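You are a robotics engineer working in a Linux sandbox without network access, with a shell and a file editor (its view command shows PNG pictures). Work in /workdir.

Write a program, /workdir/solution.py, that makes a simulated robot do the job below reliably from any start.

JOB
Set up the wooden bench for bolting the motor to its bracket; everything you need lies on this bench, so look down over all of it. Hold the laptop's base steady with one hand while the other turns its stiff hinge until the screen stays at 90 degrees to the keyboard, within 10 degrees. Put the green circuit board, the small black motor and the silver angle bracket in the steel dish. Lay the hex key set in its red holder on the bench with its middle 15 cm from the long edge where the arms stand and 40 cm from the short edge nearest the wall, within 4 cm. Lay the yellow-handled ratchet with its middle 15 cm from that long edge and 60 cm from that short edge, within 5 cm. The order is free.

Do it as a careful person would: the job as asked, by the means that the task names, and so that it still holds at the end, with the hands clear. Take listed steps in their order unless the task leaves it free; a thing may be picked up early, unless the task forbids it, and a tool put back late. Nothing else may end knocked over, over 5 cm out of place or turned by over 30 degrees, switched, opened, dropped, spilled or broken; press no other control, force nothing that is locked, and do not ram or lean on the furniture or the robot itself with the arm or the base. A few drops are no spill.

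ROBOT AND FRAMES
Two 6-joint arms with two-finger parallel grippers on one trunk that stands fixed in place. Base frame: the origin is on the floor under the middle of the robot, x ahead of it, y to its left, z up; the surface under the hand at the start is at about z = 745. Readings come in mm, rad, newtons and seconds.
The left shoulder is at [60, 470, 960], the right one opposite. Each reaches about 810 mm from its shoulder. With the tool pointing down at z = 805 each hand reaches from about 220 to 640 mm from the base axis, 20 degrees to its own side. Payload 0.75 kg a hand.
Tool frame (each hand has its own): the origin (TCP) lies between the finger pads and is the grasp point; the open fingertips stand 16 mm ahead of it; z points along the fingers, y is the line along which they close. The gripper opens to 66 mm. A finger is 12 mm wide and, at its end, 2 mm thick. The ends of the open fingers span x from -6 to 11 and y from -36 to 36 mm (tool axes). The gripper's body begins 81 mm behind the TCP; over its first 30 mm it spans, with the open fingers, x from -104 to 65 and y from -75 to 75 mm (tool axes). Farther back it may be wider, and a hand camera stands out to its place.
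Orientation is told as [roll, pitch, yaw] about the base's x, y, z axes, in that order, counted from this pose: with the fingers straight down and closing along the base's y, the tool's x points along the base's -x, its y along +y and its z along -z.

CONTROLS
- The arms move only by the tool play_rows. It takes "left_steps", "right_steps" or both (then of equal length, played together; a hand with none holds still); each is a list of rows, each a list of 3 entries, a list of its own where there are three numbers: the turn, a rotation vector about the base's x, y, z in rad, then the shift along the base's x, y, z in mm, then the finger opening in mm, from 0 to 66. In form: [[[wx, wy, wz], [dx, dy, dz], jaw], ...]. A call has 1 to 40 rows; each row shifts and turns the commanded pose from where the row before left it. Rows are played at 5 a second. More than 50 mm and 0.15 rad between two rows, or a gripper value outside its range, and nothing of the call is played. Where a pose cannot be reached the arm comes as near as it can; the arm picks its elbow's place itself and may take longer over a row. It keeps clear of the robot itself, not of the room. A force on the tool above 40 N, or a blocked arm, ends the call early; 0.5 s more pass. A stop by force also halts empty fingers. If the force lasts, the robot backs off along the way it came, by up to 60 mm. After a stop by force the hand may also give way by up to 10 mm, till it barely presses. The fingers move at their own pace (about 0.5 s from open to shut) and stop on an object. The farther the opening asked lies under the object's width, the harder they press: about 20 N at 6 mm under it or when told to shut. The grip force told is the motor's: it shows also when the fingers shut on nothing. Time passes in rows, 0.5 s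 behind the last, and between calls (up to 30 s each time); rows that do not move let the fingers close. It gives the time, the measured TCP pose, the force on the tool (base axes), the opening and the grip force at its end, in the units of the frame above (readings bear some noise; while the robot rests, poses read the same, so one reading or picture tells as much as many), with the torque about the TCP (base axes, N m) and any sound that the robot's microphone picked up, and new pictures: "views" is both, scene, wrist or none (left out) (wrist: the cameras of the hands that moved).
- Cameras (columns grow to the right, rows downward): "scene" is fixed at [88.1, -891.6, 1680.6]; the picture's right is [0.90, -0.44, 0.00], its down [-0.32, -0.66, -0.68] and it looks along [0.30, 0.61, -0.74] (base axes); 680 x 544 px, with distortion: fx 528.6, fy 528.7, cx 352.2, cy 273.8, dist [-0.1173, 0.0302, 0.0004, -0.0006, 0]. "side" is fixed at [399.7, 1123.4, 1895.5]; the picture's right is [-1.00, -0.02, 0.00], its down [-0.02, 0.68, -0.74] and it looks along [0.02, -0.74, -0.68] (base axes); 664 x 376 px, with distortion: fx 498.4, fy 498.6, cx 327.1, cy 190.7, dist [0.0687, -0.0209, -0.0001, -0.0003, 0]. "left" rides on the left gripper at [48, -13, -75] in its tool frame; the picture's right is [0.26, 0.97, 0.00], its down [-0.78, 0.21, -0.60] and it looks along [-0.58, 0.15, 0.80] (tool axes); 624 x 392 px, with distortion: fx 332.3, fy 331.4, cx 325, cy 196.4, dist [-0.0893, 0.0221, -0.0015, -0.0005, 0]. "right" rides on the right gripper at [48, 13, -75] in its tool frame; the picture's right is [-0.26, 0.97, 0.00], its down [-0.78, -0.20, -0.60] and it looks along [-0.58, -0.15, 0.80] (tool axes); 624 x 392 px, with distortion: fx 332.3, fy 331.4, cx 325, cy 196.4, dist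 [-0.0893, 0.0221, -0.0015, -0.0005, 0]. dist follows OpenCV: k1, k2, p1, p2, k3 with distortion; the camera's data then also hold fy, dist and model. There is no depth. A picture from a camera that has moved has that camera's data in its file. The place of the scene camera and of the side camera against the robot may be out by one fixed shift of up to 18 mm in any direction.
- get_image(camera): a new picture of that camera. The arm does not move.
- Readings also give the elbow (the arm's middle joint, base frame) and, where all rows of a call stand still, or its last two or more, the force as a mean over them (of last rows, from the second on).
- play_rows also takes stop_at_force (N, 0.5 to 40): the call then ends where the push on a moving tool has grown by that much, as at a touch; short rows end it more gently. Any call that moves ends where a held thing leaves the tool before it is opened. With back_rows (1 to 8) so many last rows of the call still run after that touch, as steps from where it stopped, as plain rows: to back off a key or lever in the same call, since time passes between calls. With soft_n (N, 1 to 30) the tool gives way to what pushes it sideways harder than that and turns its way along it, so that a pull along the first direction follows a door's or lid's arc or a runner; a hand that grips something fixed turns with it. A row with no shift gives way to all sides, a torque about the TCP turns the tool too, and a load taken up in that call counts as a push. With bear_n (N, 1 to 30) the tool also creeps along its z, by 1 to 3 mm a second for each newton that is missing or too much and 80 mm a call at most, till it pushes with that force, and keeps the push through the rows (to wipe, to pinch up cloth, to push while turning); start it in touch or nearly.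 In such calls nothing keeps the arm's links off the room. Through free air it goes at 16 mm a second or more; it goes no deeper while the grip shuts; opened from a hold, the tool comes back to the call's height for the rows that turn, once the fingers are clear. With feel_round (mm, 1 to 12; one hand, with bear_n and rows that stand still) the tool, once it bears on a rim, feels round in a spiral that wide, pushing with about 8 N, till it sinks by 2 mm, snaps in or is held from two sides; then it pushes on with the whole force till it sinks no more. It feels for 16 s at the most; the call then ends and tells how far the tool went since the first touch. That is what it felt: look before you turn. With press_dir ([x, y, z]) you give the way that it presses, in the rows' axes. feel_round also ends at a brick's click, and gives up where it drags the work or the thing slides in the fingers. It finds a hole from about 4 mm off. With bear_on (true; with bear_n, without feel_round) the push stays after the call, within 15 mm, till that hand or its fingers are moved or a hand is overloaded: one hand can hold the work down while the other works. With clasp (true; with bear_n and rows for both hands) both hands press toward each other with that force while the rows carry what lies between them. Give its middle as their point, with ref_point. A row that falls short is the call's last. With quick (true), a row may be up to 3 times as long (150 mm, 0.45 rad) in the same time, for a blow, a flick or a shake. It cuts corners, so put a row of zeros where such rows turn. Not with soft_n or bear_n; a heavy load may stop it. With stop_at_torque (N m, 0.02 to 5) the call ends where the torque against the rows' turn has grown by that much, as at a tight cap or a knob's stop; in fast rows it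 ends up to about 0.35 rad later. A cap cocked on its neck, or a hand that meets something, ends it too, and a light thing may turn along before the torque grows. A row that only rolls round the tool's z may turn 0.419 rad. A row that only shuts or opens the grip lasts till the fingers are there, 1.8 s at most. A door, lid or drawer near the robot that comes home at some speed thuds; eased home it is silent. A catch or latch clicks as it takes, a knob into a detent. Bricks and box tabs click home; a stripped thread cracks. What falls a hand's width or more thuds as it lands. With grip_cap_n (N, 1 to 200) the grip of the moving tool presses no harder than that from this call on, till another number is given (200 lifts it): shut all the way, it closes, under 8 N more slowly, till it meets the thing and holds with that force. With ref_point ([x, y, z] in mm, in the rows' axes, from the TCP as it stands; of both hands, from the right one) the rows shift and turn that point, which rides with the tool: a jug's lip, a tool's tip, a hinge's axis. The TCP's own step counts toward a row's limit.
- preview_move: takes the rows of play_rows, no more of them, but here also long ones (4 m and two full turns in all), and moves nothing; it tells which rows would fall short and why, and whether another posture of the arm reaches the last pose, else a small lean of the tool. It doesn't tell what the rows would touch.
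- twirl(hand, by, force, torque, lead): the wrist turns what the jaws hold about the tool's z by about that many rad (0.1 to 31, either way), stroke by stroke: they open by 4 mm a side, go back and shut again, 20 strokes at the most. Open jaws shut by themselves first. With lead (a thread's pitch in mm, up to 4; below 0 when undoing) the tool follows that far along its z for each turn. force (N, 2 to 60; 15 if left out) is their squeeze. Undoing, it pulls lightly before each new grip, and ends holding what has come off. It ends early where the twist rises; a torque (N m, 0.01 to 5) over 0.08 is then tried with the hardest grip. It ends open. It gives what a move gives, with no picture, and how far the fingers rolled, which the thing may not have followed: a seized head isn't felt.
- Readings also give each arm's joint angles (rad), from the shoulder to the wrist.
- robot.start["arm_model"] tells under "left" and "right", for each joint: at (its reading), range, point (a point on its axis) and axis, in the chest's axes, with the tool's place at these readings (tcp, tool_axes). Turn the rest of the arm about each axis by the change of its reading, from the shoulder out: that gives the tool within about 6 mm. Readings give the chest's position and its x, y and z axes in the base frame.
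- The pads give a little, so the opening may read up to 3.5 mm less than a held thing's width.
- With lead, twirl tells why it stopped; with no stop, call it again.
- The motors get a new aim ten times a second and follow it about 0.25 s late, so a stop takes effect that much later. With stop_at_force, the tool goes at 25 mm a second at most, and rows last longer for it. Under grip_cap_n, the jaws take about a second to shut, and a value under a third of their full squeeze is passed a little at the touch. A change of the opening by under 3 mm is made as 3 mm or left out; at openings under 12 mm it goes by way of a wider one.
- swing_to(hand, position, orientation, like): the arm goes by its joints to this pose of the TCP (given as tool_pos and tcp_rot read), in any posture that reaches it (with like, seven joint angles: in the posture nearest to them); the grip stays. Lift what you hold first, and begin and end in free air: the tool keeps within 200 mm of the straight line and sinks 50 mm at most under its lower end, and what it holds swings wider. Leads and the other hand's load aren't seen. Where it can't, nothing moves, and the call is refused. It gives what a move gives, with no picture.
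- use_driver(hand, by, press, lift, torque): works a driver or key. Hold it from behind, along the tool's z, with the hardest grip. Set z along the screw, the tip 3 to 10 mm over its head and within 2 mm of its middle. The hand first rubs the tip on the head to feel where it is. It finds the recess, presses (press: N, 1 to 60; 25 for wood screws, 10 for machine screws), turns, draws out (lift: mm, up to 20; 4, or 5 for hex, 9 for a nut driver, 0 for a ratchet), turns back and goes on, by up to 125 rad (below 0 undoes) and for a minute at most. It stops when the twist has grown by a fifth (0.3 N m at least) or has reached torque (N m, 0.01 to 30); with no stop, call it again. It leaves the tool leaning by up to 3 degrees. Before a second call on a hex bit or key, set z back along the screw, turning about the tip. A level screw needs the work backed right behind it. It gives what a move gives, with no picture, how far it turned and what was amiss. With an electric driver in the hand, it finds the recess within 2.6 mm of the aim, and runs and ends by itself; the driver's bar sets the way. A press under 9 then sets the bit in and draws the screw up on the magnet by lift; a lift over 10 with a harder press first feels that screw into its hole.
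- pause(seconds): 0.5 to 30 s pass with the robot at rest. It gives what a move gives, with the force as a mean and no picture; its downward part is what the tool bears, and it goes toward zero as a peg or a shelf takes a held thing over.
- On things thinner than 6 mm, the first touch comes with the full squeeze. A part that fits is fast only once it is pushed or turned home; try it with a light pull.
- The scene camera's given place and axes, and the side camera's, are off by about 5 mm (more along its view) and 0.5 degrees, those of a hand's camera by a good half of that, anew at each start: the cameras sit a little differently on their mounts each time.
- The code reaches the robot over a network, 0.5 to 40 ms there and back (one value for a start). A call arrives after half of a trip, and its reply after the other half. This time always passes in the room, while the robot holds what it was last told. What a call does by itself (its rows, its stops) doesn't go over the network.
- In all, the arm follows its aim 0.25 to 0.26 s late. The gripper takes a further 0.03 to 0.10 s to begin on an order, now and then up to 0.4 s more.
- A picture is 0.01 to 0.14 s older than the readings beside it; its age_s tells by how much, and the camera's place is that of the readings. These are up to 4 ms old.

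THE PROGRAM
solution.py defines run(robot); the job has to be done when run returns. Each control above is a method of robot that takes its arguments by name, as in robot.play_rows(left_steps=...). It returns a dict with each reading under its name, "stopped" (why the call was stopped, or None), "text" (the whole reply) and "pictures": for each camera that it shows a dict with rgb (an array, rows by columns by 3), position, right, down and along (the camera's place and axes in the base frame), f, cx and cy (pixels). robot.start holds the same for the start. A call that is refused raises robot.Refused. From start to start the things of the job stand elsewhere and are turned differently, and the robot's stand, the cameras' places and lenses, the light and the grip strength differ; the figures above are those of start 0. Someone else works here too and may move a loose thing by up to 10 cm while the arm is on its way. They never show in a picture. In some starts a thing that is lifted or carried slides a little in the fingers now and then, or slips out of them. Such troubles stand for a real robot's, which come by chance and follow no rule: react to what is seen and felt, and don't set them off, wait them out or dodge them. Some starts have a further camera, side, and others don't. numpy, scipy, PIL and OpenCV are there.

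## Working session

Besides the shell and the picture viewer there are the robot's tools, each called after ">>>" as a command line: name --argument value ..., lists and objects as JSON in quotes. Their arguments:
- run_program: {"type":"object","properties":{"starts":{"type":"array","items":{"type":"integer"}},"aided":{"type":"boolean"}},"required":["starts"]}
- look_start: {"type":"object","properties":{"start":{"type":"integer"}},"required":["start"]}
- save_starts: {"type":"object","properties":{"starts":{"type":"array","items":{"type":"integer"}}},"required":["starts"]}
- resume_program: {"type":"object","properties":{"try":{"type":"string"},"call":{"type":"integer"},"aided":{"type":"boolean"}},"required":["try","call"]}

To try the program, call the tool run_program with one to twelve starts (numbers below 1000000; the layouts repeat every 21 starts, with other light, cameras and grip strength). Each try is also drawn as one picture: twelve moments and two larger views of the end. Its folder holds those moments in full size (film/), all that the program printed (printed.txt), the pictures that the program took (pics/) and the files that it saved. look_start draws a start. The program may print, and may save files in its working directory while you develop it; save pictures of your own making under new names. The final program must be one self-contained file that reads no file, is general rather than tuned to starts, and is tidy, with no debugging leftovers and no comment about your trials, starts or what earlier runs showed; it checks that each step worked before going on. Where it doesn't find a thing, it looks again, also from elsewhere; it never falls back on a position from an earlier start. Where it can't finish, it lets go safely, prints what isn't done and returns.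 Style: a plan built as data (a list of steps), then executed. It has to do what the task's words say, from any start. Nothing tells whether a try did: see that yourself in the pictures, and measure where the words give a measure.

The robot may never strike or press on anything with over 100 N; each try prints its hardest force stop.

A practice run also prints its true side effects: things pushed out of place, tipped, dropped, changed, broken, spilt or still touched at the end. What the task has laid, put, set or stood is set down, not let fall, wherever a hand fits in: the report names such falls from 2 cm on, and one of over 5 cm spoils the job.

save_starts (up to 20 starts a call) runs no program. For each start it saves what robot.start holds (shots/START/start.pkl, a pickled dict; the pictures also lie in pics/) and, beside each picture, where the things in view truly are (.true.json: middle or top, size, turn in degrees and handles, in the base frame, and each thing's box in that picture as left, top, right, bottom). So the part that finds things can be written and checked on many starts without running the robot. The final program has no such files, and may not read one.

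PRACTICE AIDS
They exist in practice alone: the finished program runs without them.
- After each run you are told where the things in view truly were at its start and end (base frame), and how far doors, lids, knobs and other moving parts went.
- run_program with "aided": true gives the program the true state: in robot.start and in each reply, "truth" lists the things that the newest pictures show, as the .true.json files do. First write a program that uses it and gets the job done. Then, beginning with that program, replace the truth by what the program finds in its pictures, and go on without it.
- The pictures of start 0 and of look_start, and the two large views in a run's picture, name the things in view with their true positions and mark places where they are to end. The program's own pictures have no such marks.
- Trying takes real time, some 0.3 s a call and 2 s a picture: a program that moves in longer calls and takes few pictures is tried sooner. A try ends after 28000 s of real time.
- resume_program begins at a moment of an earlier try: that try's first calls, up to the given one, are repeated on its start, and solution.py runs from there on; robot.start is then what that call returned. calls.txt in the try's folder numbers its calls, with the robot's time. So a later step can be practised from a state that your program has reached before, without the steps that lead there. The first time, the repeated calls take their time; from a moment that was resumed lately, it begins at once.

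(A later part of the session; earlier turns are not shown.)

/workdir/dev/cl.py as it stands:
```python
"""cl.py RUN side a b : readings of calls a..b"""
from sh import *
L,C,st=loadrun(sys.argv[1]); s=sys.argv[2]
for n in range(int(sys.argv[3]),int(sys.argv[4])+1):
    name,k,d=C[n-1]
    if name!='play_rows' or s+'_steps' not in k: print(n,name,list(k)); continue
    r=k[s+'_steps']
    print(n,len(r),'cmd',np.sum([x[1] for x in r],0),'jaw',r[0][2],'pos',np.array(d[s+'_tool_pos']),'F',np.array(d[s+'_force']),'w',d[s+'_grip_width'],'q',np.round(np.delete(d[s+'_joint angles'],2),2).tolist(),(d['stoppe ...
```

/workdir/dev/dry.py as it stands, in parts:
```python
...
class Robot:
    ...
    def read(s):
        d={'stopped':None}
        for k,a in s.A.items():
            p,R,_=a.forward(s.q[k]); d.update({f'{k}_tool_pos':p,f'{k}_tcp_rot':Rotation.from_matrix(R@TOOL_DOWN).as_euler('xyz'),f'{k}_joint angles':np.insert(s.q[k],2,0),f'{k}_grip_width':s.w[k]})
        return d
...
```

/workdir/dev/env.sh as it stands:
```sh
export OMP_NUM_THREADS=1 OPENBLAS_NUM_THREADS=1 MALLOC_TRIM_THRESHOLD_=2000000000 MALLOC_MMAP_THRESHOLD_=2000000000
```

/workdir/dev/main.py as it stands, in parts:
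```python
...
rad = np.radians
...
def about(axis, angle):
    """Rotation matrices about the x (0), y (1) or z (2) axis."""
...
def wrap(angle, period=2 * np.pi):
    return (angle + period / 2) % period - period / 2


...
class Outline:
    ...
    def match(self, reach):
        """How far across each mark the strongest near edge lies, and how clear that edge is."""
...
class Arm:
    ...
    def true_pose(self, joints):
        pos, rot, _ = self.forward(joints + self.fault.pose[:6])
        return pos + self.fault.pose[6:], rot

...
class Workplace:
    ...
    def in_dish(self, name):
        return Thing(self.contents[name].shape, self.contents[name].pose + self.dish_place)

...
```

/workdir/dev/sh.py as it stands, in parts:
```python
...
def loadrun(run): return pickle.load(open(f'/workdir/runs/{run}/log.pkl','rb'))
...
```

View /workdir/dev/m.png

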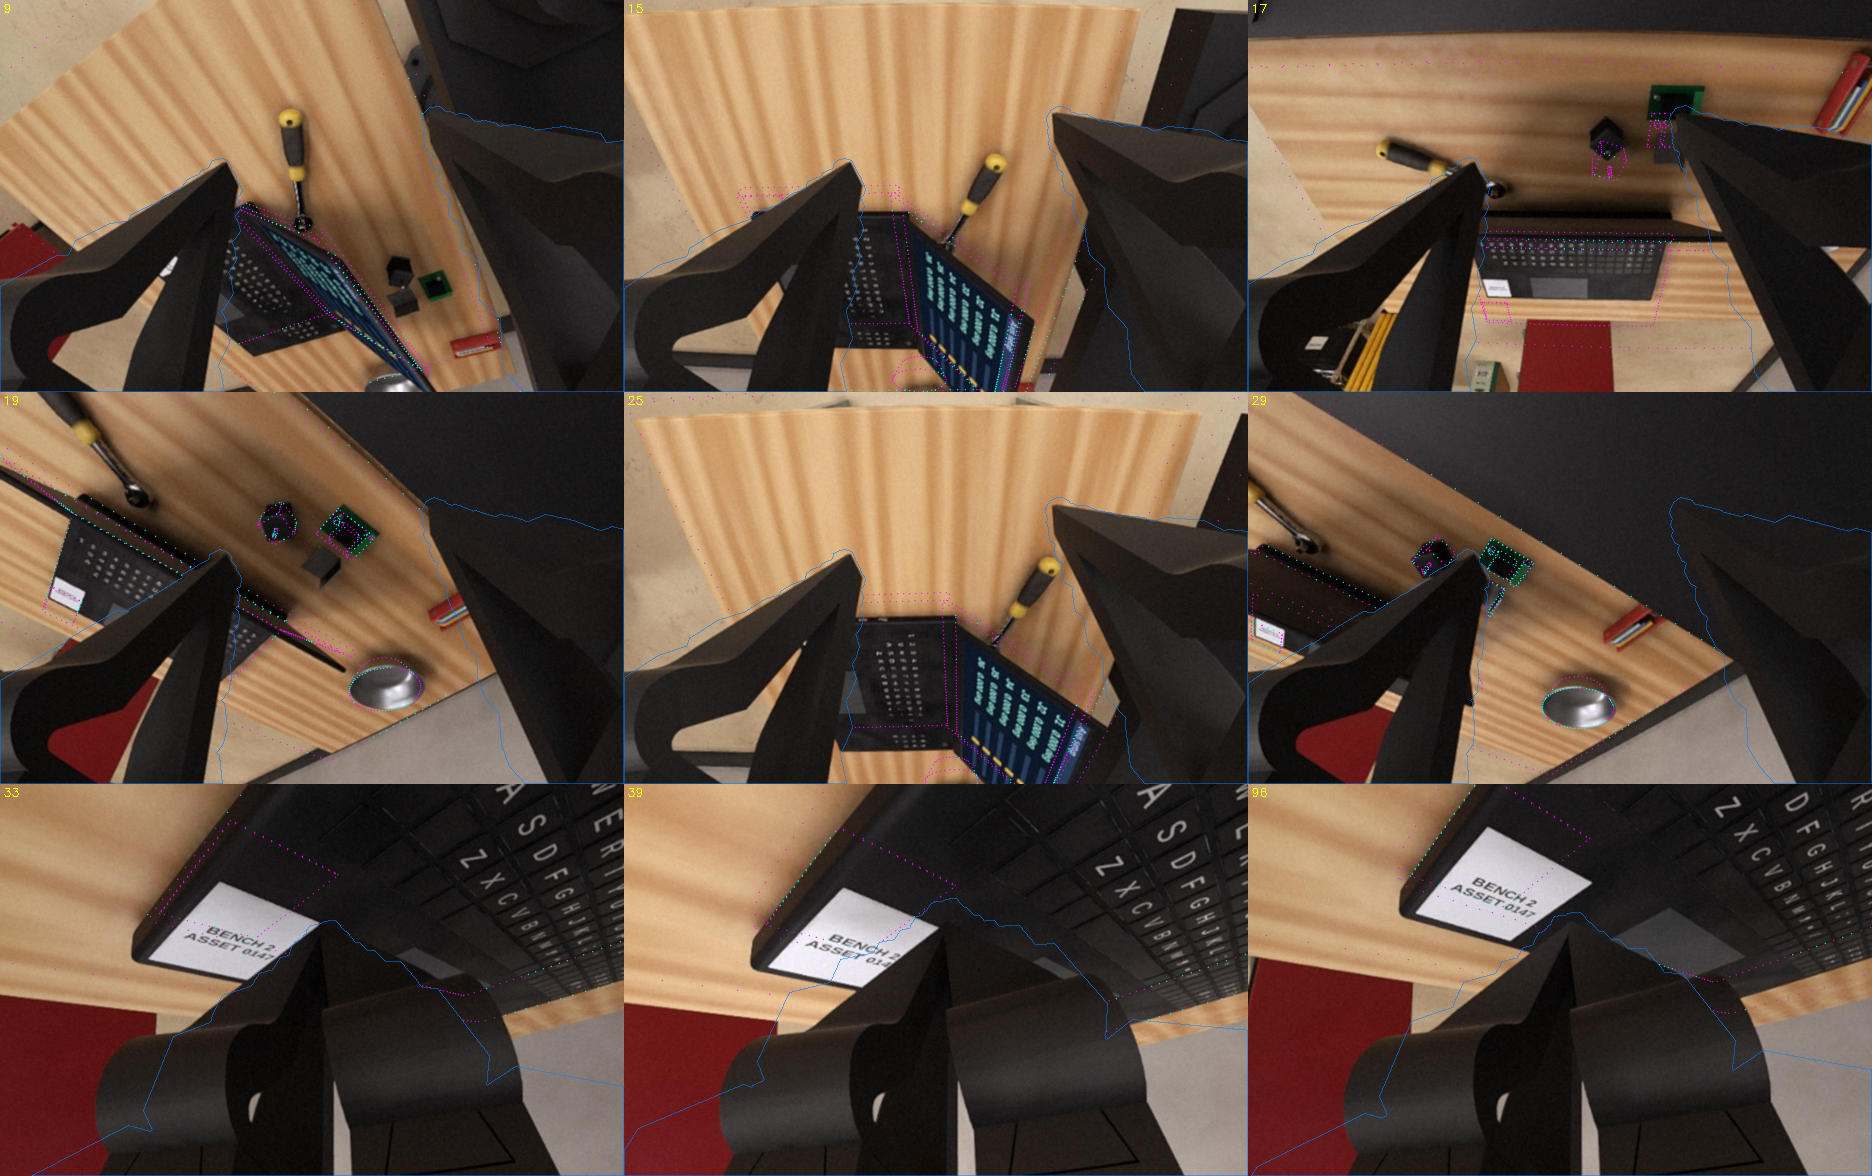

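```bash
cd /workdir/dev && . ./env.sh && python cl.py 033_start317 left 185 199 | cut -c1-200; grep -n "put (" ../runs/033_start317/log.txt | cut -c1-150; grep -n "final" ../runs/033_start317/log.txt | cut -c1-150; python sh.py 033_start317 184 191 199; ls ../runs/033_start317/film
```

```text
185 6 cmd [  6.4 -11.1 -16.2] jaw 28.5 pos [327.6 -98.4 791.7] F [-8.1 16.6  4.3] w 28.5 q [1.16, 0.89, 1.13, -0.14, 0.67, 0.09] 
186 5 cmd [ -1.9  -4.3 -13.8] jaw 28.5 pos [ 329.2 -102.7  778.4] F [-8.5 21.2  3.8] w 28.5 q [1.16, 0.94, 1.08, -0.14, 0.68, 0.09] 
187 4 cmd [ 4.1 -5.9 -4.3] jaw 28.5 pos [ 331.8 -108.   773.1] F [-7.8 18.5  5.3] w 28.5 q [1.16, 0.96, 1.06, -0.15, 0.67, 0.1] 
188 3 cmd [0. 0. 0.] jaw 0.0 pos [ 331.7 -109.2  773.1] F [-8.  21.8  3.9] w 2.0 q [1.16, 0.97, 1.05, -0.14, 0.67, 0.09] 
189 8 cmd [ 1.5 -2.4 61.5] jaw 0.0 pos [ 331.2 -107.2  805.9] F [ 3.5 -6.6 -8.5] w 2.0 q [1.16, 0.91, 1.04, -0.13, 0.75, 0.08] 
190 18 cmd [205.9 276.5  50.8] jaw 0.0 pos [536.9 161.6 867.5] F [ 14.2 -13.5  -4.6] w 2.0 q [0.7, 0.63, 1.38, -0.51, 0.84, 0.88] 
191 get_image ['camera']
192 8 cmd [ -2.9   1.8 -48.7] jaw 0.0 pos [536.2 161.4 843.2] F [ 1.  -1.5  5.3] w 2.0 q [0.69, 0.65, 1.42, -0.51, 0.75, 0.91] 
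193 7 cmd [  0.5   0.2 -30. ] jaw 0.0 pos [539.  160.1 824.9] F [-7.1  4.1 14.3] w 2.0 q [0.69, 0.68, 1.44, -0.54, 0.69, 0.93] 
194 7 cmd [  1.   -6.4 -23. ] jaw 0.0 pos [543.2 153.8 809.1] F [-13.8  11.6  17.6] w 2.0 q [0.7, 0.73, 1.4, -0.56, 0.67, 0.97] 
195 3 cmd [0. 0. 0.] jaw 11.5 pos [539.7 155.1 795.4] F [-2.4  0.5  9.2] w 11.8 q [0.7, 0.76, 1.4, -0.55, 0.67, 0.96] 
196 8 cmd [-14.   -3.5  57.6] jaw 11.5 pos [522.5 157.  823.8] F [ 14.2 -11.5  -7.4] w 12.0 q [0.72, 0.68, 1.45, -0.53, 0.74, 0.95] 
197 8 cmd [-47.9   6.6  38. ] jaw 11.5 pos [475.5 161.8 865.4] F [ 12.  -10.6  -6.4] w 12.0 q [0.78, 0.48, 1.64, -0.57, 0.74, 1.04] 
198 3 cmd [0. 0. 0.] jaw 66.0 pos [475.3 161.8 865.9] F [ 10.5 -11.4  -5.5] w 66.0 q [0.78, 0.48, 1.64, -0.57, 0.74, 1.04] 
199 get_image ['camera']
45:[97 342s]  put ([320.0, -92.0, 754.0], -59.0, 0, [745.0, 763.0])
52:[118 385s]  put ([544.0, 154.0, 758.0], -90.0, 0, [749.0, 767.0])
58:[137 427s]  put ([314.0, -120.0, 774.0], -59.0, 0, [745.0, 803.0])
65:[158 468s]  put ([577.0, 153.0, 779.0], 1.0, 3, [749.0, 809.0])
74:[179 514s]  put ([319.0, -117.0, 760.0], -60.0, 0, [745.0, 775.0])
81:[199 552s]  put ([544.0, 141.0, 794.0], -2.0, 38, [767.0, 821.0])
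87:[220 596s]  put ([404.0, -97.0, 759.0], -75.0, 0, [745.0, 773.0])
93:[238 634s]  put ([399.0, -303.0, 761.0], -150.0, 0, [745.0, 777.0])
46:[97 342s] move circuit board left final lean 14 roll 0 [537. 155.   4.] 270
59:[137 427s] move motor left final lean 27 roll 0 [584. 153.   4.] 270
75:[179 514s] move angle bracket left final lean 27 roll 0 [536. 151.  22.] 360
82:[199 552s] move hex key set right final lean 14 roll 0 [ 400. -100.    0.] 105
88:[220 596s] move ratchet right final lean 14 roll 0 [ 399. -300.    0.] 210
00_0s.png
01_29s.png
02_83s.png
03_106s.png
04_134s.png
05_159s.png
06_237s.png
07_308s.png
08_394s.png
09_489s.png
10_639s.png
11_645s.png
```

View /workdir/dev/m.png

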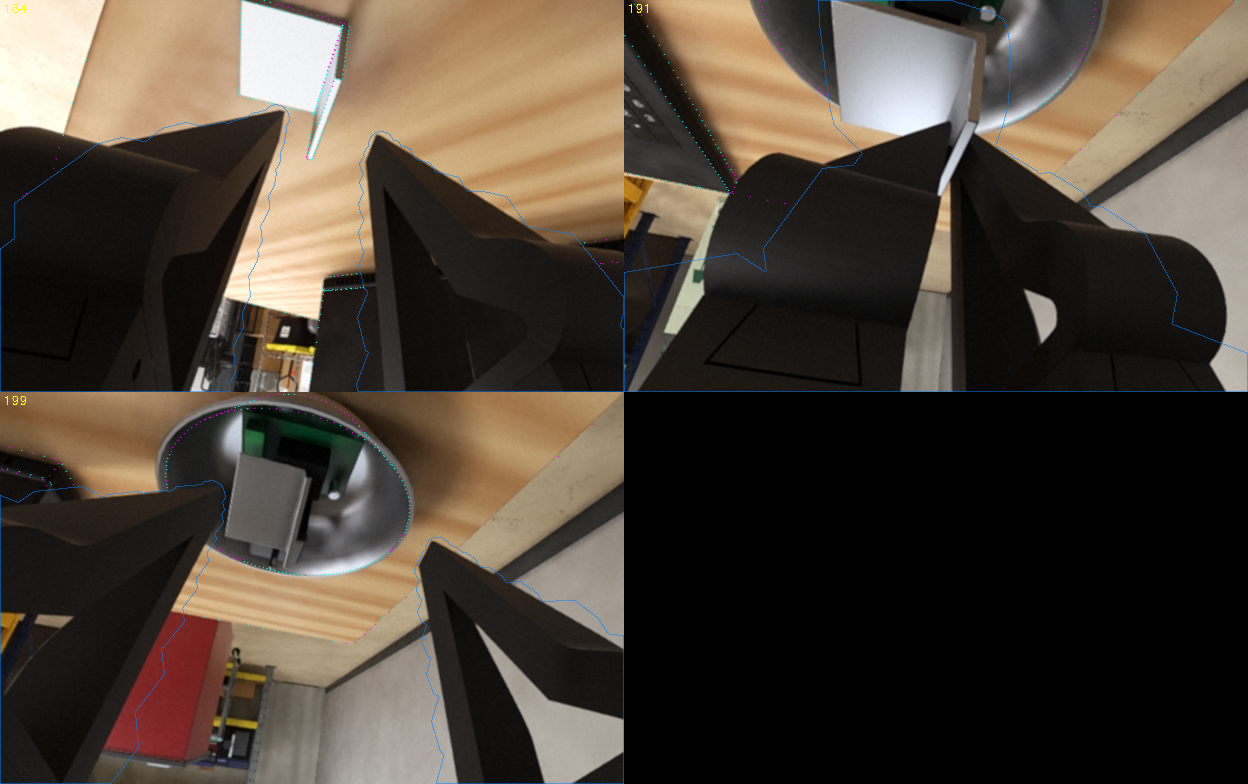

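```bash
cd /workdir/dev && . ./env.sh && cat > q2.py <<'EOF'
from sh import *
import glob,re,ast
np.set_printoptions(suppress=True,precision=1,linewidth=200)
rows=[]
for d in sorted(glob.glob('/workdir/runs/0[23]*/log.pkl')):
    run=d.split('/')[-2]
    if run<'020': continue
    try: L,C,st=loadrun(run)
    except Exception as e: print(run,'x',e); continue
    lines=open(d[:-3]+'txt').read().split('\n')
    def fault(n,side):
        e=[e for e in L if e['n']<=n][-1]; return {h.side:h for h in e['after'].hands}[side],e
    cur=None; puts={}
    for l in lines:
        m=re.match(r'\[(\d+) \d+s\] move (.*) (left|right) (final|relay) lean (\d+) roll (-?\d+) \[(.*)\] (-?\d+)',l)
        if m: cur=dict(n=int(m[1]),name=m[2],side=m[3],lean=int(m[5]),place=np.array(m[7].split(),float),yaw=int(m[8]))
        m=re.match(r'\[(\d+) \d+s\]  put (.*)',l)
        if m and cur and cur['place'][2]>1 and m[2]!='None':
            n=int(m[1]); t=ast.literal_eval(m[2]); s=cur['side']
            ks=[k for k in range(cur['n'],n) if C[k][0]=='play_rows' and s+'_steps' in C[k][1]]
            jaws=[C[k][1][s+'_steps'][0][2] for k in ks]
            sh=[k for k,j in zip(ks,jaws) if j==0]
            if not sh: continue
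            h,_=fault(sh[0],s); z0=h.true_pose(np.delete(C[sh[0]][2][s+'_joint angles'],2))[0]
            h,e=fault(sh[-1],s); z1=h.true_pose(np.delete(C[sh[-1]][2][s+'_joint angles'],2))[0]
            puts[cur['name']]=t
            if t[3][0]<748: continue
            extra=''
            if cur['name']=='angle bracket' and 'motor' in puts and 'circuit board' in puts:
                T=e['truth']; b=T['board']; ax=about(2,b[3])[:2,:2]
                mo=(T['motor'][:2]-b[:2])@ax; side=np.sign(mo[1])
                w=e['after']; be=w.in_dish('circuit board').pose; me=w.in_dish('motor').pose
                br=(np.array(t[0][:2])-b[:2])@ax
                rel=round(np.degrees(wrap(rad(cur['yaw'])-be[3]))*side/90)*90
                est=((me[:2]-be[:2])@about(2,be[3])[:2,:2])
                extra=f'motor {abs(mo[1]):.0f} est {abs(est[1]):.0f} rel {rel} bracket at {br[0]:.0f},{br[1]*side:.0f}'
            print(run,cur['name'][:7].ljust(7),'lean',cur['lean'],'high %.0f'%(z1[2]-z0[2]-cur['place'][2]),'z',t[0][2],'tilt',t[2],extra)
EOF
python q2.py > q2.txt 2>&1; grep "angle" q2.txt | cut -c1-130; echo; for k in motor circuit; do grep " $k" q2.txt | grep -v angle | awk '{print $6"/"$10}' | sort -n | tr '\n' ' '; echo; done; grep -v " lean " q2.txt | head -5
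```

```text
020_start27 angle b lean 14 high -1 z 782.0 tilt 0 motor 37 est 43 rel -90 bracket at -0,-15
020_start38 angle b lean 27 high 1 z 784.0 tilt 4 motor 40 est 42 rel 90 bracket at -11,-3
021_start17 angle b lean 0 high 2 z 784.0 tilt 3 motor 37 est 43 rel -90 bracket at 2,-9
021_start38 angle b lean 0 high -3 z 782.0 tilt 0 motor 37 est 38 rel -90 bracket at -1,-6
021_start59 angle b lean 0 high -4 z 782.0 tilt 0 motor 37 est 37 rel -90 bracket at 6,-6
021_start79 angle b lean 14 high -4 z 782.0 tilt 0 motor 38 est 37 rel 90 bracket at -9,-5
022_start101 angle b lean 0 high -3 z 782.0 tilt 0 motor 35 est 37 rel -90 bracket at 0,-8
022_start122 angle b lean 0 high -4 z 782.0 tilt 0 motor 39 est 42 rel -90 bracket at 9,-8
022_start17 angle b lean 0 high 6 z 785.0 tilt 5 motor 42 est 42 rel -90 bracket at -2,-9
022_start80 angle b lean 0 high -3 z 782.0 tilt 0 motor 40 est 43 rel -90 bracket at 4,-11
025_start231 angle b lean 14 high 1 z 782.0 tilt 0 motor 40 est 42 rel 0 bracket at -4,0
025_start232 angle b lean 0 high 0 z 784.0 tilt 4 motor 40 est 42 rel 0 bracket at -2,0
025_start233 angle b lean 27 high 1 z 782.0 tilt 0 motor 37 est 41 rel 90 bracket at 9,-2
025_start234 angle b lean 40 high 0 z 782.0 tilt 0 motor 36 est 35 rel 90 bracket at -13,-6
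025_start235 angle b lean 0 high 3 z 785.0 tilt 5 motor 41 est 42 rel -90 bracket at 10,-9
025_start236 angle b lean 14 high 2 z 785.0 tilt 5 motor 41 est 42 rel 90 bracket at -12,-12
025_start237 angle b lean 14 high 1 z 785.0 tilt 5 motor 38 est 42 rel -90 bracket at -1,-9
025_start238 angle b lean 14 high 1 z 784.0 tilt 4 motor 40 est 42 rel 90 bracket at 4,-7
025_start239 angle b lean 14 high -1 z 782.0 tilt 0 motor 38 est 43 rel 0 bracket at -5,3
025_start240 angle b lean 27 high -0 z 783.0 tilt 2 motor 40 est 39 rel 0 bracket at -3,1
025_start241 angle b lean 14 high 0 z 784.0 tilt 4 motor 41 est 39 rel -90 bracket at 7,-8
025_start248 angle b lean 0 high -8 z 777.0 tilt 34 motor 35 est 37 rel -90 bracket at 5,-1
026_start263 angle b lean 14 high 1 z 782.0 tilt 0 motor 34 est 35 rel -90 bracket at 6,-6
026_start264 angle b lean 0 high 2 z 782.0 tilt 0 motor 38 est 37 rel 90 bracket at 6,-8
026_start265 angle b lean 0 high 3 z 782.0 tilt 0 motor 38 est 38 rel -90 bracket at 1,-6
026_start266 angle b lean 14 high -3 z 782.0 tilt 0 motor 37 est 36 rel -180 bracket at -6,3
026_start267 angle b lean 27 high -0 z 782.0 tilt 0 motor 35 est 43 rel 0 bracket at -4,6
026_start268 angle b lean 14 high -4 z 782.0 tilt 0 motor 39 est 39 rel 90 bracket at -7,-9
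026_start269 angle b lean 0 high -6 z 782.0 tilt 0 motor 38 est 40 rel 90 bracket at -7,-5
026_start270 angle b lean 27 high 4 z 782.0 tilt 0 motor 38 est 39 rel 180 bracket at -6,2
026_start271 angle b lean 40 high 2 z 782.0 tilt 0 motor 41 est 37 rel 0 bracket at -1,4
026_start272 angle b lean 0 high 3 z 784.0 tilt 4 motor 39 est 36 rel 90 bracket at 3,-3
026_start273 angle b lean 14 high 0 z 782.0 tilt 0 motor 38 est 40 rel 0 bracket at -8,-2
026_start274 angle b lean 0 high -3 z 782.0 tilt 0 motor 38 est 39 rel 0 bracket at -5,4
027_start275 angle b lean 27 high 1 z 782.0 tilt 0 motor 39 est 40 rel 90 bracket at -14,-6
027_start276 angle b lean 40 high -2 z 782.0 tilt 0 motor 38 est 39 rel 90 bracket at -10,-5
027_start277 angle b lean 0 high 1 z 784.0 tilt 5 motor 42 est 40 rel 90 bracket at 1,-4
027_start278 angle b lean 14 high 1 z 784.0 tilt 4 motor 38 est 39 rel 90 bracket at 3,-7
027_start279 angle b lean 14 high -3 z 782.0 tilt 0 motor 37 est 40 rel -90 bracket at 2,-15
027_start280 angle b lean 14 high 3 z 787.0 tilt 90 
027_start281 angle b lean 14 high 3 z 785.0 tilt 4 
027_start282 angle b lean 27 high 3 z 782.0 tilt 0 motor 36 est 37 rel 0 bracket at 2,1
027_start283 angle b lean 14 high 2 z 784.0 tilt 4 motor 40 est 44 rel 180 bracket at 3,3
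027_start290 angle b lean 0 high 3 z 782.0 tilt 0 motor 38 est 37 rel -90 bracket at -4,-0
027_start311 angle b lean 0 high -3 z 782.0 tilt 0 motor 38 est 40 rel -90 bracket at -12,-5
027_start332 angle b lean 0 high -2 z 782.0 tilt 0 motor 40 est 45 rel -90 bracket at 4,-7
028_start285 angle b lean 0 high -23 z 784.0 tilt 4 motor 42 est 39 rel 90 bracket at 10,-6
028_start286 angle b lean 0 high -24 z 782.0 tilt 0 motor 39 est 43 rel 90 bracket at -13,-11
028_start287 angle b lean 0 high -23 z 784.0 tilt 4 motor 39 est 44 rel 90 bracket at -15,-8
028_start288 angle b lean 27 high -21 z 782.0 tilt 18 motor 37 est 41 rel 90 bracket at -16,-16
033_start314 angle b lean 0 high -0 z 784.0 tilt 4 motor 38 est 40 rel 90 bracket at 4,-4
033_start315 angle b lean 29 high -2 z 782.0 tilt 0 motor 36 est 35 rel -90 bracket at 12,-9
033_start316 angle b lean 0 high -3 z 782.0 tilt 0 motor 39 est 41 rel 0 bracket at -1,1
033_start317 angle b lean 27 high 10 z 794.0 tilt 38 motor 35 est 42 rel 90 bracket at 13,2
033_start318 angle b lean 40 high -2 z 782.0 tilt 0 motor 34 est 37 rel 90 bracket at -10,-6
033_start319 angle b lean 0 high 1 z 784.0 tilt 4 motor 46 est 55 rel 90 bracket at 4,-8
033_start320 angle b lean 14 high 2 z 784.0 tilt 4 motor 42 est 42 rel 90 bracket at 8,-7
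033_start321 angle b lean 14 high 2 z 784.0 tilt 3 motor 37 est 47 rel 90 bracket at 1,-4
033_start322 angle b lean 14 high 4 z 784.0 tilt 4 motor 37 est 41 rel 0 bracket at -6,-1
033_start323 angle b lean 14 high -0 z 782.0 tilt 0 motor 39 est 42 rel 0 bracket at -5,-1
033_start324 angle b lean 27 high -2 z 782.0 tilt 0 motor 40 est 40 rel 0 bracket at -0,4
033_start395 angle b lean 0 high -4 z 782.0 tilt 0 motor 41 est 38 rel -90 bracket at -1,-9

-4/3 -3/3 -3/3 -3/3 -3/3 -3/3 -3/3 -3/3 -3/6 -2/2 -2/3 -2/3 -2/3 -2/3 -2/3 -2/3 -2/3 -2/3 -1/3 -1/3 0/3 0/3 0/3 1/3 1/3 1/3 1/3 1/3 1/3 1/3 1/3 1/3 1/3 1/3 1/3 1/4 2/0 2/3 2/3 2/3 2/3 2/3 2/3 2/3 2/3 2/4 3/3 3/3 3/3 3/3 3/3 3/3 4/0 4/2 4/3 4/3 4/4 4/4 5/1 5/3 6/3 11/22 
-5/0 -4/0 -4/0 -3/3 -3/3 -2/0 -2/0 -2/3 -1/0 -1/0 -1/2 -1/3 -1/3 -1/4 -0/0 0/0 0/0 0/3 0/3 0/4 0/4 0/4 1/0 1/0 1/0 1/0 1/0 1/3 1/3 1/3 1/3 1/4 1/4 1/4 1/4 1/4 1/4 1/5 2/0 2/0 2/0 2/2 2/2 2/3 2/4 2/4 2/4 2/4 2/4 2/4 3/0 3/3 3/4 3/5 4/0 4/3 4/3 4/3 5/3 6/0 6/2 7/0 8/0 8/4 
```

```bash
cd /workdir && cmp solution.py dev/solution_030.py && echo same && wc -l solution.py src/*.py && ls runs | tail -5 && cat dev/env.sh && cat dev/stub.py
```

```text
same
  1879 solution.py
   122 src/a_base.py
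   157 src/b_shapes.py
   408 src/c_view.py
   318 src/d_arm.py
   126 src/e_lid.py
   122 src/f_moves.py
   270 src/g_world.py
   315 src/h_skills.py
    41 src/i_plan.py
  3758 total
033_start321
033_start322
033_start323
033_start324
033_start395
export OMP_NUM_THREADS=1 OPENBLAS_NUM_THREADS=1 MALLOC_TRIM_THRESHOLD_=2000000000 MALLOC_MMAP_THRESHOLD_=2000000000
import sys; sys.path.insert(0,'/workdir/dev')
import diag
def run(robot): diag.run(robot,2)
```

```bash
cd /workdir && cat src/f_moves.py
```

```text
# ------------------------------------------------------------------ planning to move a thing

LOOK = np.array([28.0, 0.0, -85.0])     # tool axes: from here the hand's camera sees the grasp point
HOVER = np.array([0.0, 0.0, -38.0])

Grasp = namedtuple("Grasp", "pos rot width merit")


def grasps(shape):
    """All ways to take a thing, as arrays in its own axes."""
    which, flip, lean, roll = grid(range(len(shape.grips)), (0, np.pi),
                                   rad([0, 14, -14, 27, -27, 40, -40]), rad([0, 12, -12, 24, -24])).T
    point, closing, width, tips = (np.array(entry)[which.astype(int)] for entry in zip(*shape.grips))
    rot = about(2, rad(closing - 90) + flip) @ about(1, lean) @ about(0, roll) @ TOOL_DOWN
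    lowest = (rot[:, 2, ::2] @ FINGER[:, :3:2].T - FINGER[:, 3]).min(1) - np.abs(roll) * width / 2
    slide = (tips - lowest - point[:, 2]) / rot[:, 2, 2]
    merit = -14 * lean ** 2 - np.interp(np.abs(roll), rad([0, 12, 24]), [0, 25, 140])
    return Grasp(point + slide[:, None] * rot[..., 2], rot, width, merit)


def tool_at(pose, grasp):
    origin, axes = frame(pose)
    return origin + rotate(axes, grasp.pos), axes @ grasp.rot


def raised(pose):
    """How far a thing is lifted from this pose; over the dish it is more."""
    return np.where(on_dish(pose), 86.0 - pose[..., LIFT], 42.0)


def opening(width, taking):
    return min(OPEN, width + (26 if taking else 9))


def comfort(gap):
    """Merit of a clearance: it rises fast at first, and a touch rules a choice out."""
    return np.where(gap > 0, -45 * np.exp(-gap.clip(0) / 9), -np.inf)


def rate(arm, shape, poses, solids, taking, wanted=0.0):
    """Merit of each grasp (columns) for taking a thing at, or putting it to, each pose (rows)."""
    ways = grasps(shape)
    merit = wanted + ways.merit / 2 + np.zeros((len(poses), 1))
    rows, columns = np.nonzero(np.isfinite(merit))
    pos, rot = tool_at(poses[rows], Grasp(*(entry[columns] for entry in ways)))
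    stations = [pos + UP * raised(poses[rows, None]), pos]
    stations += [pos + rot @ way for way in (HOVER / 2, HOVER, LOOK)]
    joints, slack = arm.solve(np.stack(stations, 1), rot[:, None])
    slack = slack.min(1)
    ok = slack > 0
    merit[rows, columns] += np.where(ok, -14 * np.exp(-slack.clip(0) / 12), -np.inf)
    if solids and ok.any():
        middles, radii = arm.balls(joints[ok], opening(ways.width.max(), taking))
        above = (middles[..., 2] - radii)[..., FINGER_BALLS:].min((1, 2)) - BENCH_Z
        gap = (distance(middles, solids, 90) - radii).min((1, 2))
        merit[rows[ok], columns[ok]] += comfort(np.minimum(gap, above))
    return merit


def room_for(shape, poses, bench, solids, wanted):
    """Merit of bench poses by their distance from other things and from the bench's edges."""
    origin, axes = frame(poses)
    points = origin[:, None] + Thing(shape).points(25) @ inverse(axes)
    middle, edges = frame(bench.pose)
    inside = (BENCH_HALF - np.abs((points - middle) @ edges)[..., :2]).min(2)
    return comfort((np.minimum(distance(points, solids), 3 * inside).min(1) - 6) * 20 / wanted)


def bench_poses(spots, turns):
    spot, yaw = grid(range(len(spots)), np.arange(turns) * 2 * np.pi / turns).T
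    return np.c_[spots[spot.astype(int)], 0 * yaw, yaw, 0 * yaw]


def packed(shape, middle, board):
    """Poses in the dish: the motor beside the board, the bracket on the board's heat sink."""
    origin, axes = frame(board)
    aside = (np.r_[middle, 0] - origin) @ axes[:, 1]
    side, yaws = np.copysign(1, aside), np.arange(4) * np.pi / 2
    if shape is MOTOR:
        spots = np.tile([-1.5, side * np.clip(abs(aside) + 28, 35, 44), 0], (4, 1))
    else:
        spots = [-3, -6 * side, HEAT_SINK_TOP] - about(2, yaws) @ BRACKET_BALANCE
    return np.c_[board[:3] + spots @ axes.T, board[YAW] + yaws, 0 * yaws]


def mistrust(arm, thing):
    """For each grasp of the thing, how much it is like those that have failed this arm."""
    pos, rot = tool_at(thing.pose, grasps(thing.shape))
    return sum(15 * np.exp(-(length(pos - where) / 40) ** 2 - (length(turn_between(rot, how)) / 0.3) ** 2)
               for where, how in arm.failures)


def plan_move(arms, thing, places, place_merit, bench, solids):
    """Hand, grasp and place for taking a thing to one of the places, or else to where a hand can."""
    def best(merits, poses):
        side, row, column = np.unravel_index(np.argmax(merits), merits.shape)
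        return arms[side], Grasp(*(entry[column] for entry in grasps(shape))), poses[row]

    def rates(poses, taking, wanted, solids=solids):
        return np.array([rate(arm, shape, poses, solids, taking, one) for arm, one in zip(arms, wanted)])

    def relays(spots, solids):
        first, second = (rates(spots, taking, np.where(far_end > far_end.max() - 14, far_end, -np.inf), solids)
                         for taking, far_end in ((False, take), (True, put.max(1))))
        return first + second.max((0, 2))[:, None]

    shape = thing.shape
    take = rates(thing.pose[None], True, [-mistrust(arm, thing) for arm in arms])
    put = rates(places, False, [place_merit[:, None]] * 2)
    direct = take + put
    if direct.max() < take.max() + put.max() - 22:
        spots = bench_poses(grid(np.arange(240, 441, 25), np.arange(-125, 126, 25)), 12)
        room = room_for(shape, spots, bench, solids, 60)
        chosen = best_first(room + relays(spots, []).max((0, 2)), 24)
        relay = relays(spots[chosen], solids) + room[chosen, None]
        if relay.max(initial=-np.inf) - 20 > direct.max():
            return best(relay, spots[chosen])
    if not np.isfinite(direct.max()):
        raise Stuck(f"no way to reach the {shape.name} and its place")
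    return best(direct, places)
```

```bash
cd /workdir && cat src/g_world.py
```

```text
# ------------------------------------------------------------------ what the robot knows of the bench

LOOSE = (DISH, HEX_KEYS, BOARD, RATCHET, MOTOR, BRACKET)
CONVINCING = (0.42, 0.32, 0.2)      # the merit a picture must give a find, in each round of looking
UNEXPLORED = solid((180, -1500, 0), (1500, 1500, 1015))


def spread(radians, mm):
    """Spreads for the pose of a camera."""
    return np.repeat([radians, mm], 3)


class Workplace:
    """The two hands, and the things as the pictures have last shown them."""

    def __init__(self, robot):
        self.robot = robot
        readings = dict(robot.start)
        self.hands = [Hand(robot, side, readings) for side in ("left", "right")]
        self.things = {PLATFORM.name: Thing(PLATFORM)}
        self.contents = {}      # what lies in the dish, with poses counted from its middle
        self.mounts = {}        # of the fixed cameras
        self.lost = {}          # where things were that have to be looked for again
        self.blanks = []        # close pictures that did not show what they should have
        self.home = None        # where the laptop stood, if it has had to be slid
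        self.belief = Belief({})
        for hand in self.hands:
            self.belief.admit(hand.fault, hand.fault_covariance())
        self.sights = {hand: self.hand_view(hand, robot.start) for hand in self.hands}

    def __getitem__(self, shape):
        return self.things[shape.name]

    def __contains__(self, shape):
        return shape.name in self.things or shape.name in self.contents

    def note(self, thing, mm=5.0):
        self.forget(thing.shape)
        self.lost.pop(thing.shape.name, None)
        if on_dish(thing.pose):
            self.contents[thing.shape.name] = Thing(thing.shape, thing.pose - self.dish_place)
        else:
            self.things[thing.shape.name] = thing
            self.belief.admit(thing, np.diag(leeway(thing.shape, mm) ** 2))

    def forget(self, shape):
        self.contents.pop(shape.name, None)
        self.belief.drop(self.things.pop(shape.name, None))

    def lose(self, shape, place):
        self.forget(shape)
        self.lost[shape.name] = place[:2]

    @property
    def dish_place(self):
        return self[DISH].pose * [1, 1, 0, 0, 0]

    def in_dish(self, name):
        return Thing(self.contents[name].shape, self.contents[name].pose + self.dish_place)

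    def known(self, *without):
        names = [shape.name for shape in without]
        return [thing for name, thing in self.things.items() if name not in names]

    def solids(self, *without):
        things = self.known(*without) + [self.in_dish(name) for name in self.contents if DISH in self]
        return [one for thing in things for one in thing.solids()] + [UNEXPLORED] * (LAPTOP not in self)

    def other(self, hand):
        return self.hands[hand is self.hands[0]]

    def obstacles(self, hand):
        """What a hand must keep clear of; a load may tip and hang lower than it was taken."""
        other, loose = self.other(hand), self.solids(PLATFORM, BENCH, LAPTOP) if len(hand.load) else []
        taller = [one._replace(middle=one.middle + 22 * UP) for one in loose]
        return self.solids() + taller + other.as_solids(other.joints, other.width)

    def park(self, *hands):
        for hand in hands or self.hands:
            if np.abs(hand.joints - PARKED).max() > 0.1:
                hand.travel(PARKED, self.obstacles(hand))

    # ---- pictures

    def covered(self, view):
        for hand in self.hands:
            middles, radii = hand.balls(hand.joints, hand.width)
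            load = slice(FINGER_BALLS, FINGER_BALLS + len(hand.load))
            view.cover(middles, radii + 6 * (view.fault is None))
            view.cover(middles[load], radii[load], joined=True)
        return view

    def hand_view(self, hand, reply=None):
        """A picture of the hand's camera, whose place on the hand is set right by the fingers."""
        view = View((reply or self.robot.get_image(camera=hand.side))["pictures"][hand.side], hand.mount, hand)
        if hand.width > OPEN - 1 and hand.mount_merit.max() < 7:
            hand.mount_merit += finger_contrast(view)
            hand.mount.pose[3:] = MOUNT_SHIFTS[hand.mount_merit.argmax()]
        self.belief.loosen(hand.fault, FAULT_DRIFT)
        for thing in self.known(PLATFORM, BENCH, LAPTOP):
            self.belief.loosen(thing, leeway(thing.shape, 0.6))
        return self.covered(view)

    def fixed_view(self, name):
        """A picture of a fixed camera, whose place is set right by the robot's own platform."""
        mount, platform = self.mounts.get(name, Error(6)), [self[PLATFORM]]
        view = self.covered(View(self.robot.get_image(camera=name)["pictures"][name], mount))
        if name not in self.mounts:
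            Belief({mount: spread(0.01, 0)}).align([view], platform, platform)
            Belief({mount: spread(0.008, 10)}).fit([view], platform, platform, (8, 6, 4, 3))
            self.mounts[name] = mount
            self.belief.admit(mount, np.diag(spread(0.004, 4) ** 2))
        self.belief.loosen(mount, spread(0.0005, 0.5))
        return view

    def fixed_views(self):
        return [self.fixed_view(name) for name in ("scene", "side") if name in self.robot.start["pictures"]]

    def calibrate(self, hand):
        """Learns from the hand's picture of known things how its readings are out; None if not."""
        view, known = self.hand_view(hand), self.known()
        self.belief.align([view], known, known)
        return view if self.belief.fit([view], known, known, (12, 9, 7, 5, 4, 3), 0.3) else None

    def overview(self, hand, spots, wanted):
        """Takes the hand to where its camera sees most of the wanted spots."""
        self.park(self.other(hand))
        out, toward, high, spin = grid((200, 280, 360, 440), hand.sign * rad(range(-15, 91, 15)),
                                       (1010, 1090), rad(range(-160, 161, 20))).T
        pos = hand.shoulder * [1, 1, 0] + np.c_[out * np.cos(toward), out * np.sin(toward), high]
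        rot = leaning(0 * out, toward, spin)
        joints, slack = hand.solve(pos, rot)
        free = np.flatnonzero((slack > 5) & (hand.clearance(joints, OPEN, self.obstacles(hand)) > 45))
        if not len(free):
            raise Trouble(f"no place for the {hand.side} hand to look from")
        sight, tall = self.sights[hand], self.known(BENCH, *LOOSE)
        origin, axes = sight.carrier()
        eyes = pos + rot @ sight.eye
        worth = np.array([sight.shows(sight.project(origin + (spots - pos[i]) @ rot[i] @ axes.T))
                          * np.all([thing.met(spots, eyes[i]).min(0) > 1 for thing in tall], 0)
                          * ((eyes[i, 2] - BENCH_Z) / length(spots - eyes[i])).clip(max=0.8) ** 2
                          for i in free])
        best = (worth @ wanted).argmax()
        wanted *= 1 - 1.2 * worth[best]
        hand.jaw = OPEN
        hand.travel(joints[free[best]], self.obstacles(hand))

    # ---- finding things

    def find_furniture(self, views):
        """Finds the bench and the laptop; what the fixed cameras do not show, the hands look for."""
        rim = self[PLATFORM].points(6) + BENCH_Z * UP
        for view in views:
            view.cover(rim, np.full(len(rim), 8))
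        ahead = grid(range(200, 900, 30), range(-600, 601, 30), [BENCH_Z])
        wanted = np.ones(len(ahead))
        for shape, reach in ((BENCH, (200, 350)), (LAPTOP, (350, 520))):
            middle = self[BENCH].pose[:3] if shape is LAPTOP else (540, 0, 0)
            for hand in self.hands * 2:
                fit, thing = locate(views, shape, middle, reach, self.known(shape))[0]
                if fit > 0.1:
                    break
                self.overview(hand, ahead, wanted)
                views.append(self.hand_view(hand))
            else:
                raise Stuck(f"the {shape.name} is not to be seen")
            self.note(thing, 10)
            self.belief.fit(views, [thing], self.known(), (6, 5, 4, 3))
            self.belief.loosen(thing, leeway(shape, 3) * [1, 1, 0, 0.2, 0.3])
        self.measure(LAPTOP)

    def find_loose(self, views, shapes, least):
        """Finds these things on the bench; the motor and the bracket can pass for each other."""
        def rated(fit, thing, known):
            Belief({thing: leeway(thing.shape, 6)}).fit(views, [thing], known + [thing], (4, 3))
            return credit(views, fit, thing, known), thing

        def find(order, known):
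            finds = []
            for shape in order:
                matches = locate(views, shape, self[BENCH].pose[:3] - [50, 0, 0], (330, 560), known)
                merit, thing = max((rated(*match, known) for match in matches), key=itemgetter(0))
                if merit > least * max(2, len(outlines(views, [thing], known + [thing]))):
                    finds.append((merit, thing))
                    known = known + [thing]
            return finds

        alike = [shape for shape in shapes if shape is MOTOR or shape is BRACKET]
        for _, thing in find(shapes[:len(shapes) - len(alike)], self.known()):
            self.note(thing)
        orders = [find(order, self.known()) for order in permutations(alike)]
        for _, thing in max(orders, key=lambda finds: sum(merit for merit, _ in finds)):
            self.note(thing)

    def doubt(self, views):
        """Gives up the places of things that these pictures do not bear out."""
        for thing in self.known(PLATFORM, BENCH, LAPTOP):
            known = self.known(thing.shape)
            fit, match = search(views, thing.shape, [thing.pose], known, 3, 6)[0]
            if credit(views, fit, match, known) < 0.3 * len(outlines(views, [thing], self.known())):
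                self.lose(thing.shape, thing.pose)

    def missing(self, shapes):
        return [shape for shape in shapes if shape not in self]

    def survey(self, rounds=3):
        """Looks over the bench from more and more places till everything is found."""
        self.park()
        views = self.fixed_views() + self.blanks
        if LAPTOP not in self:
            self.find_furniture(views)
        middle, axes = frame(self[BENCH].pose)
        spots = middle + grid(range(-305, 306, 30), range(-505, 506, 30), [10]) @ axes.T
        wanted = 1.0 * (np.min([length(spots - hand.shoulder) for hand in self.hands], 0) < 780)
        for place in self.lost.values():
            wanted[length(spots[:, :2] - place) < 110] *= 12
        for least in CONVINCING[:rounds]:
            for hand in self.hands:
                for _ in range(3):
                    self.overview(hand, spots, wanted)
                    if view := self.calibrate(hand):
                        views.append(view)
                        break
            self.doubt(views)
            self.find_loose(views, self.missing(LOOSE), least)
            if not self.missing(LOOSE):
                return

    def need(self, *shapes):
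        """Makes sure that the places of these things are known."""
        if self.missing(shapes + LOOSE):
            self.survey()
        for shape in self.missing(shapes):
            raise Stuck(f"the {shape.name} is not to be seen")

    def correct(self, views, found, others):
        """Settles a thing where it has been found again, and with it the cameras and the others."""
        thing = self[found.shape]
        off = found.pose - thing.pose
        off[YAW] = wrap(off[YAW], rad(thing.shape.period))
        self.belief.loosen(thing, 0.7 * np.abs(off))
        thing.pose = thing.pose + off
        self.belief.fit(views, others + [thing], self.known(), (9, 7, 5, 4, 3))

    def inspect(self, hand, shape):
        """Finds a thing afresh in the hand's own picture, and so relative to the fingers."""
        view = self.hand_view(hand)
        self.belief.align([view], self.known(), self.known())
        merit, found = recognise(view, self[shape], 115, self.known(shape))
        if merit < 0.6:
            self.belief.revert()
            self.lose(shape, self[shape].pose)
            self.blanks.append(view)
            raise Trouble(f"the {shape.name} is not where it was")
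        self.correct([view], found, self.known(shape))
        return view

    def measure(self, shape):
        """Finds a thing afresh near its last place with the fixed cameras; returns its pose."""
        views, known, poses = self.fixed_views(), self.known(shape), self[shape].pose[None]
        fit, found = locate(views, shape, poses[0, :3], 120, known)[0]
        if shape is LAPTOP:
            poses = np.vstack([poses, varied(poses[0] * [1, 1, 1, 1, 0], [0], np.arange(45, 136, 3))])
        if fit > 0.25:
            Belief({found: leeway(shape, 6)}).fit(views, [found], known + [found], (6, 4, 3))
            poses = np.vstack([poses, found.pose])
        self.correct(views, likeliest(views, shape, poses, known), [])
        return self[shape].pose
```

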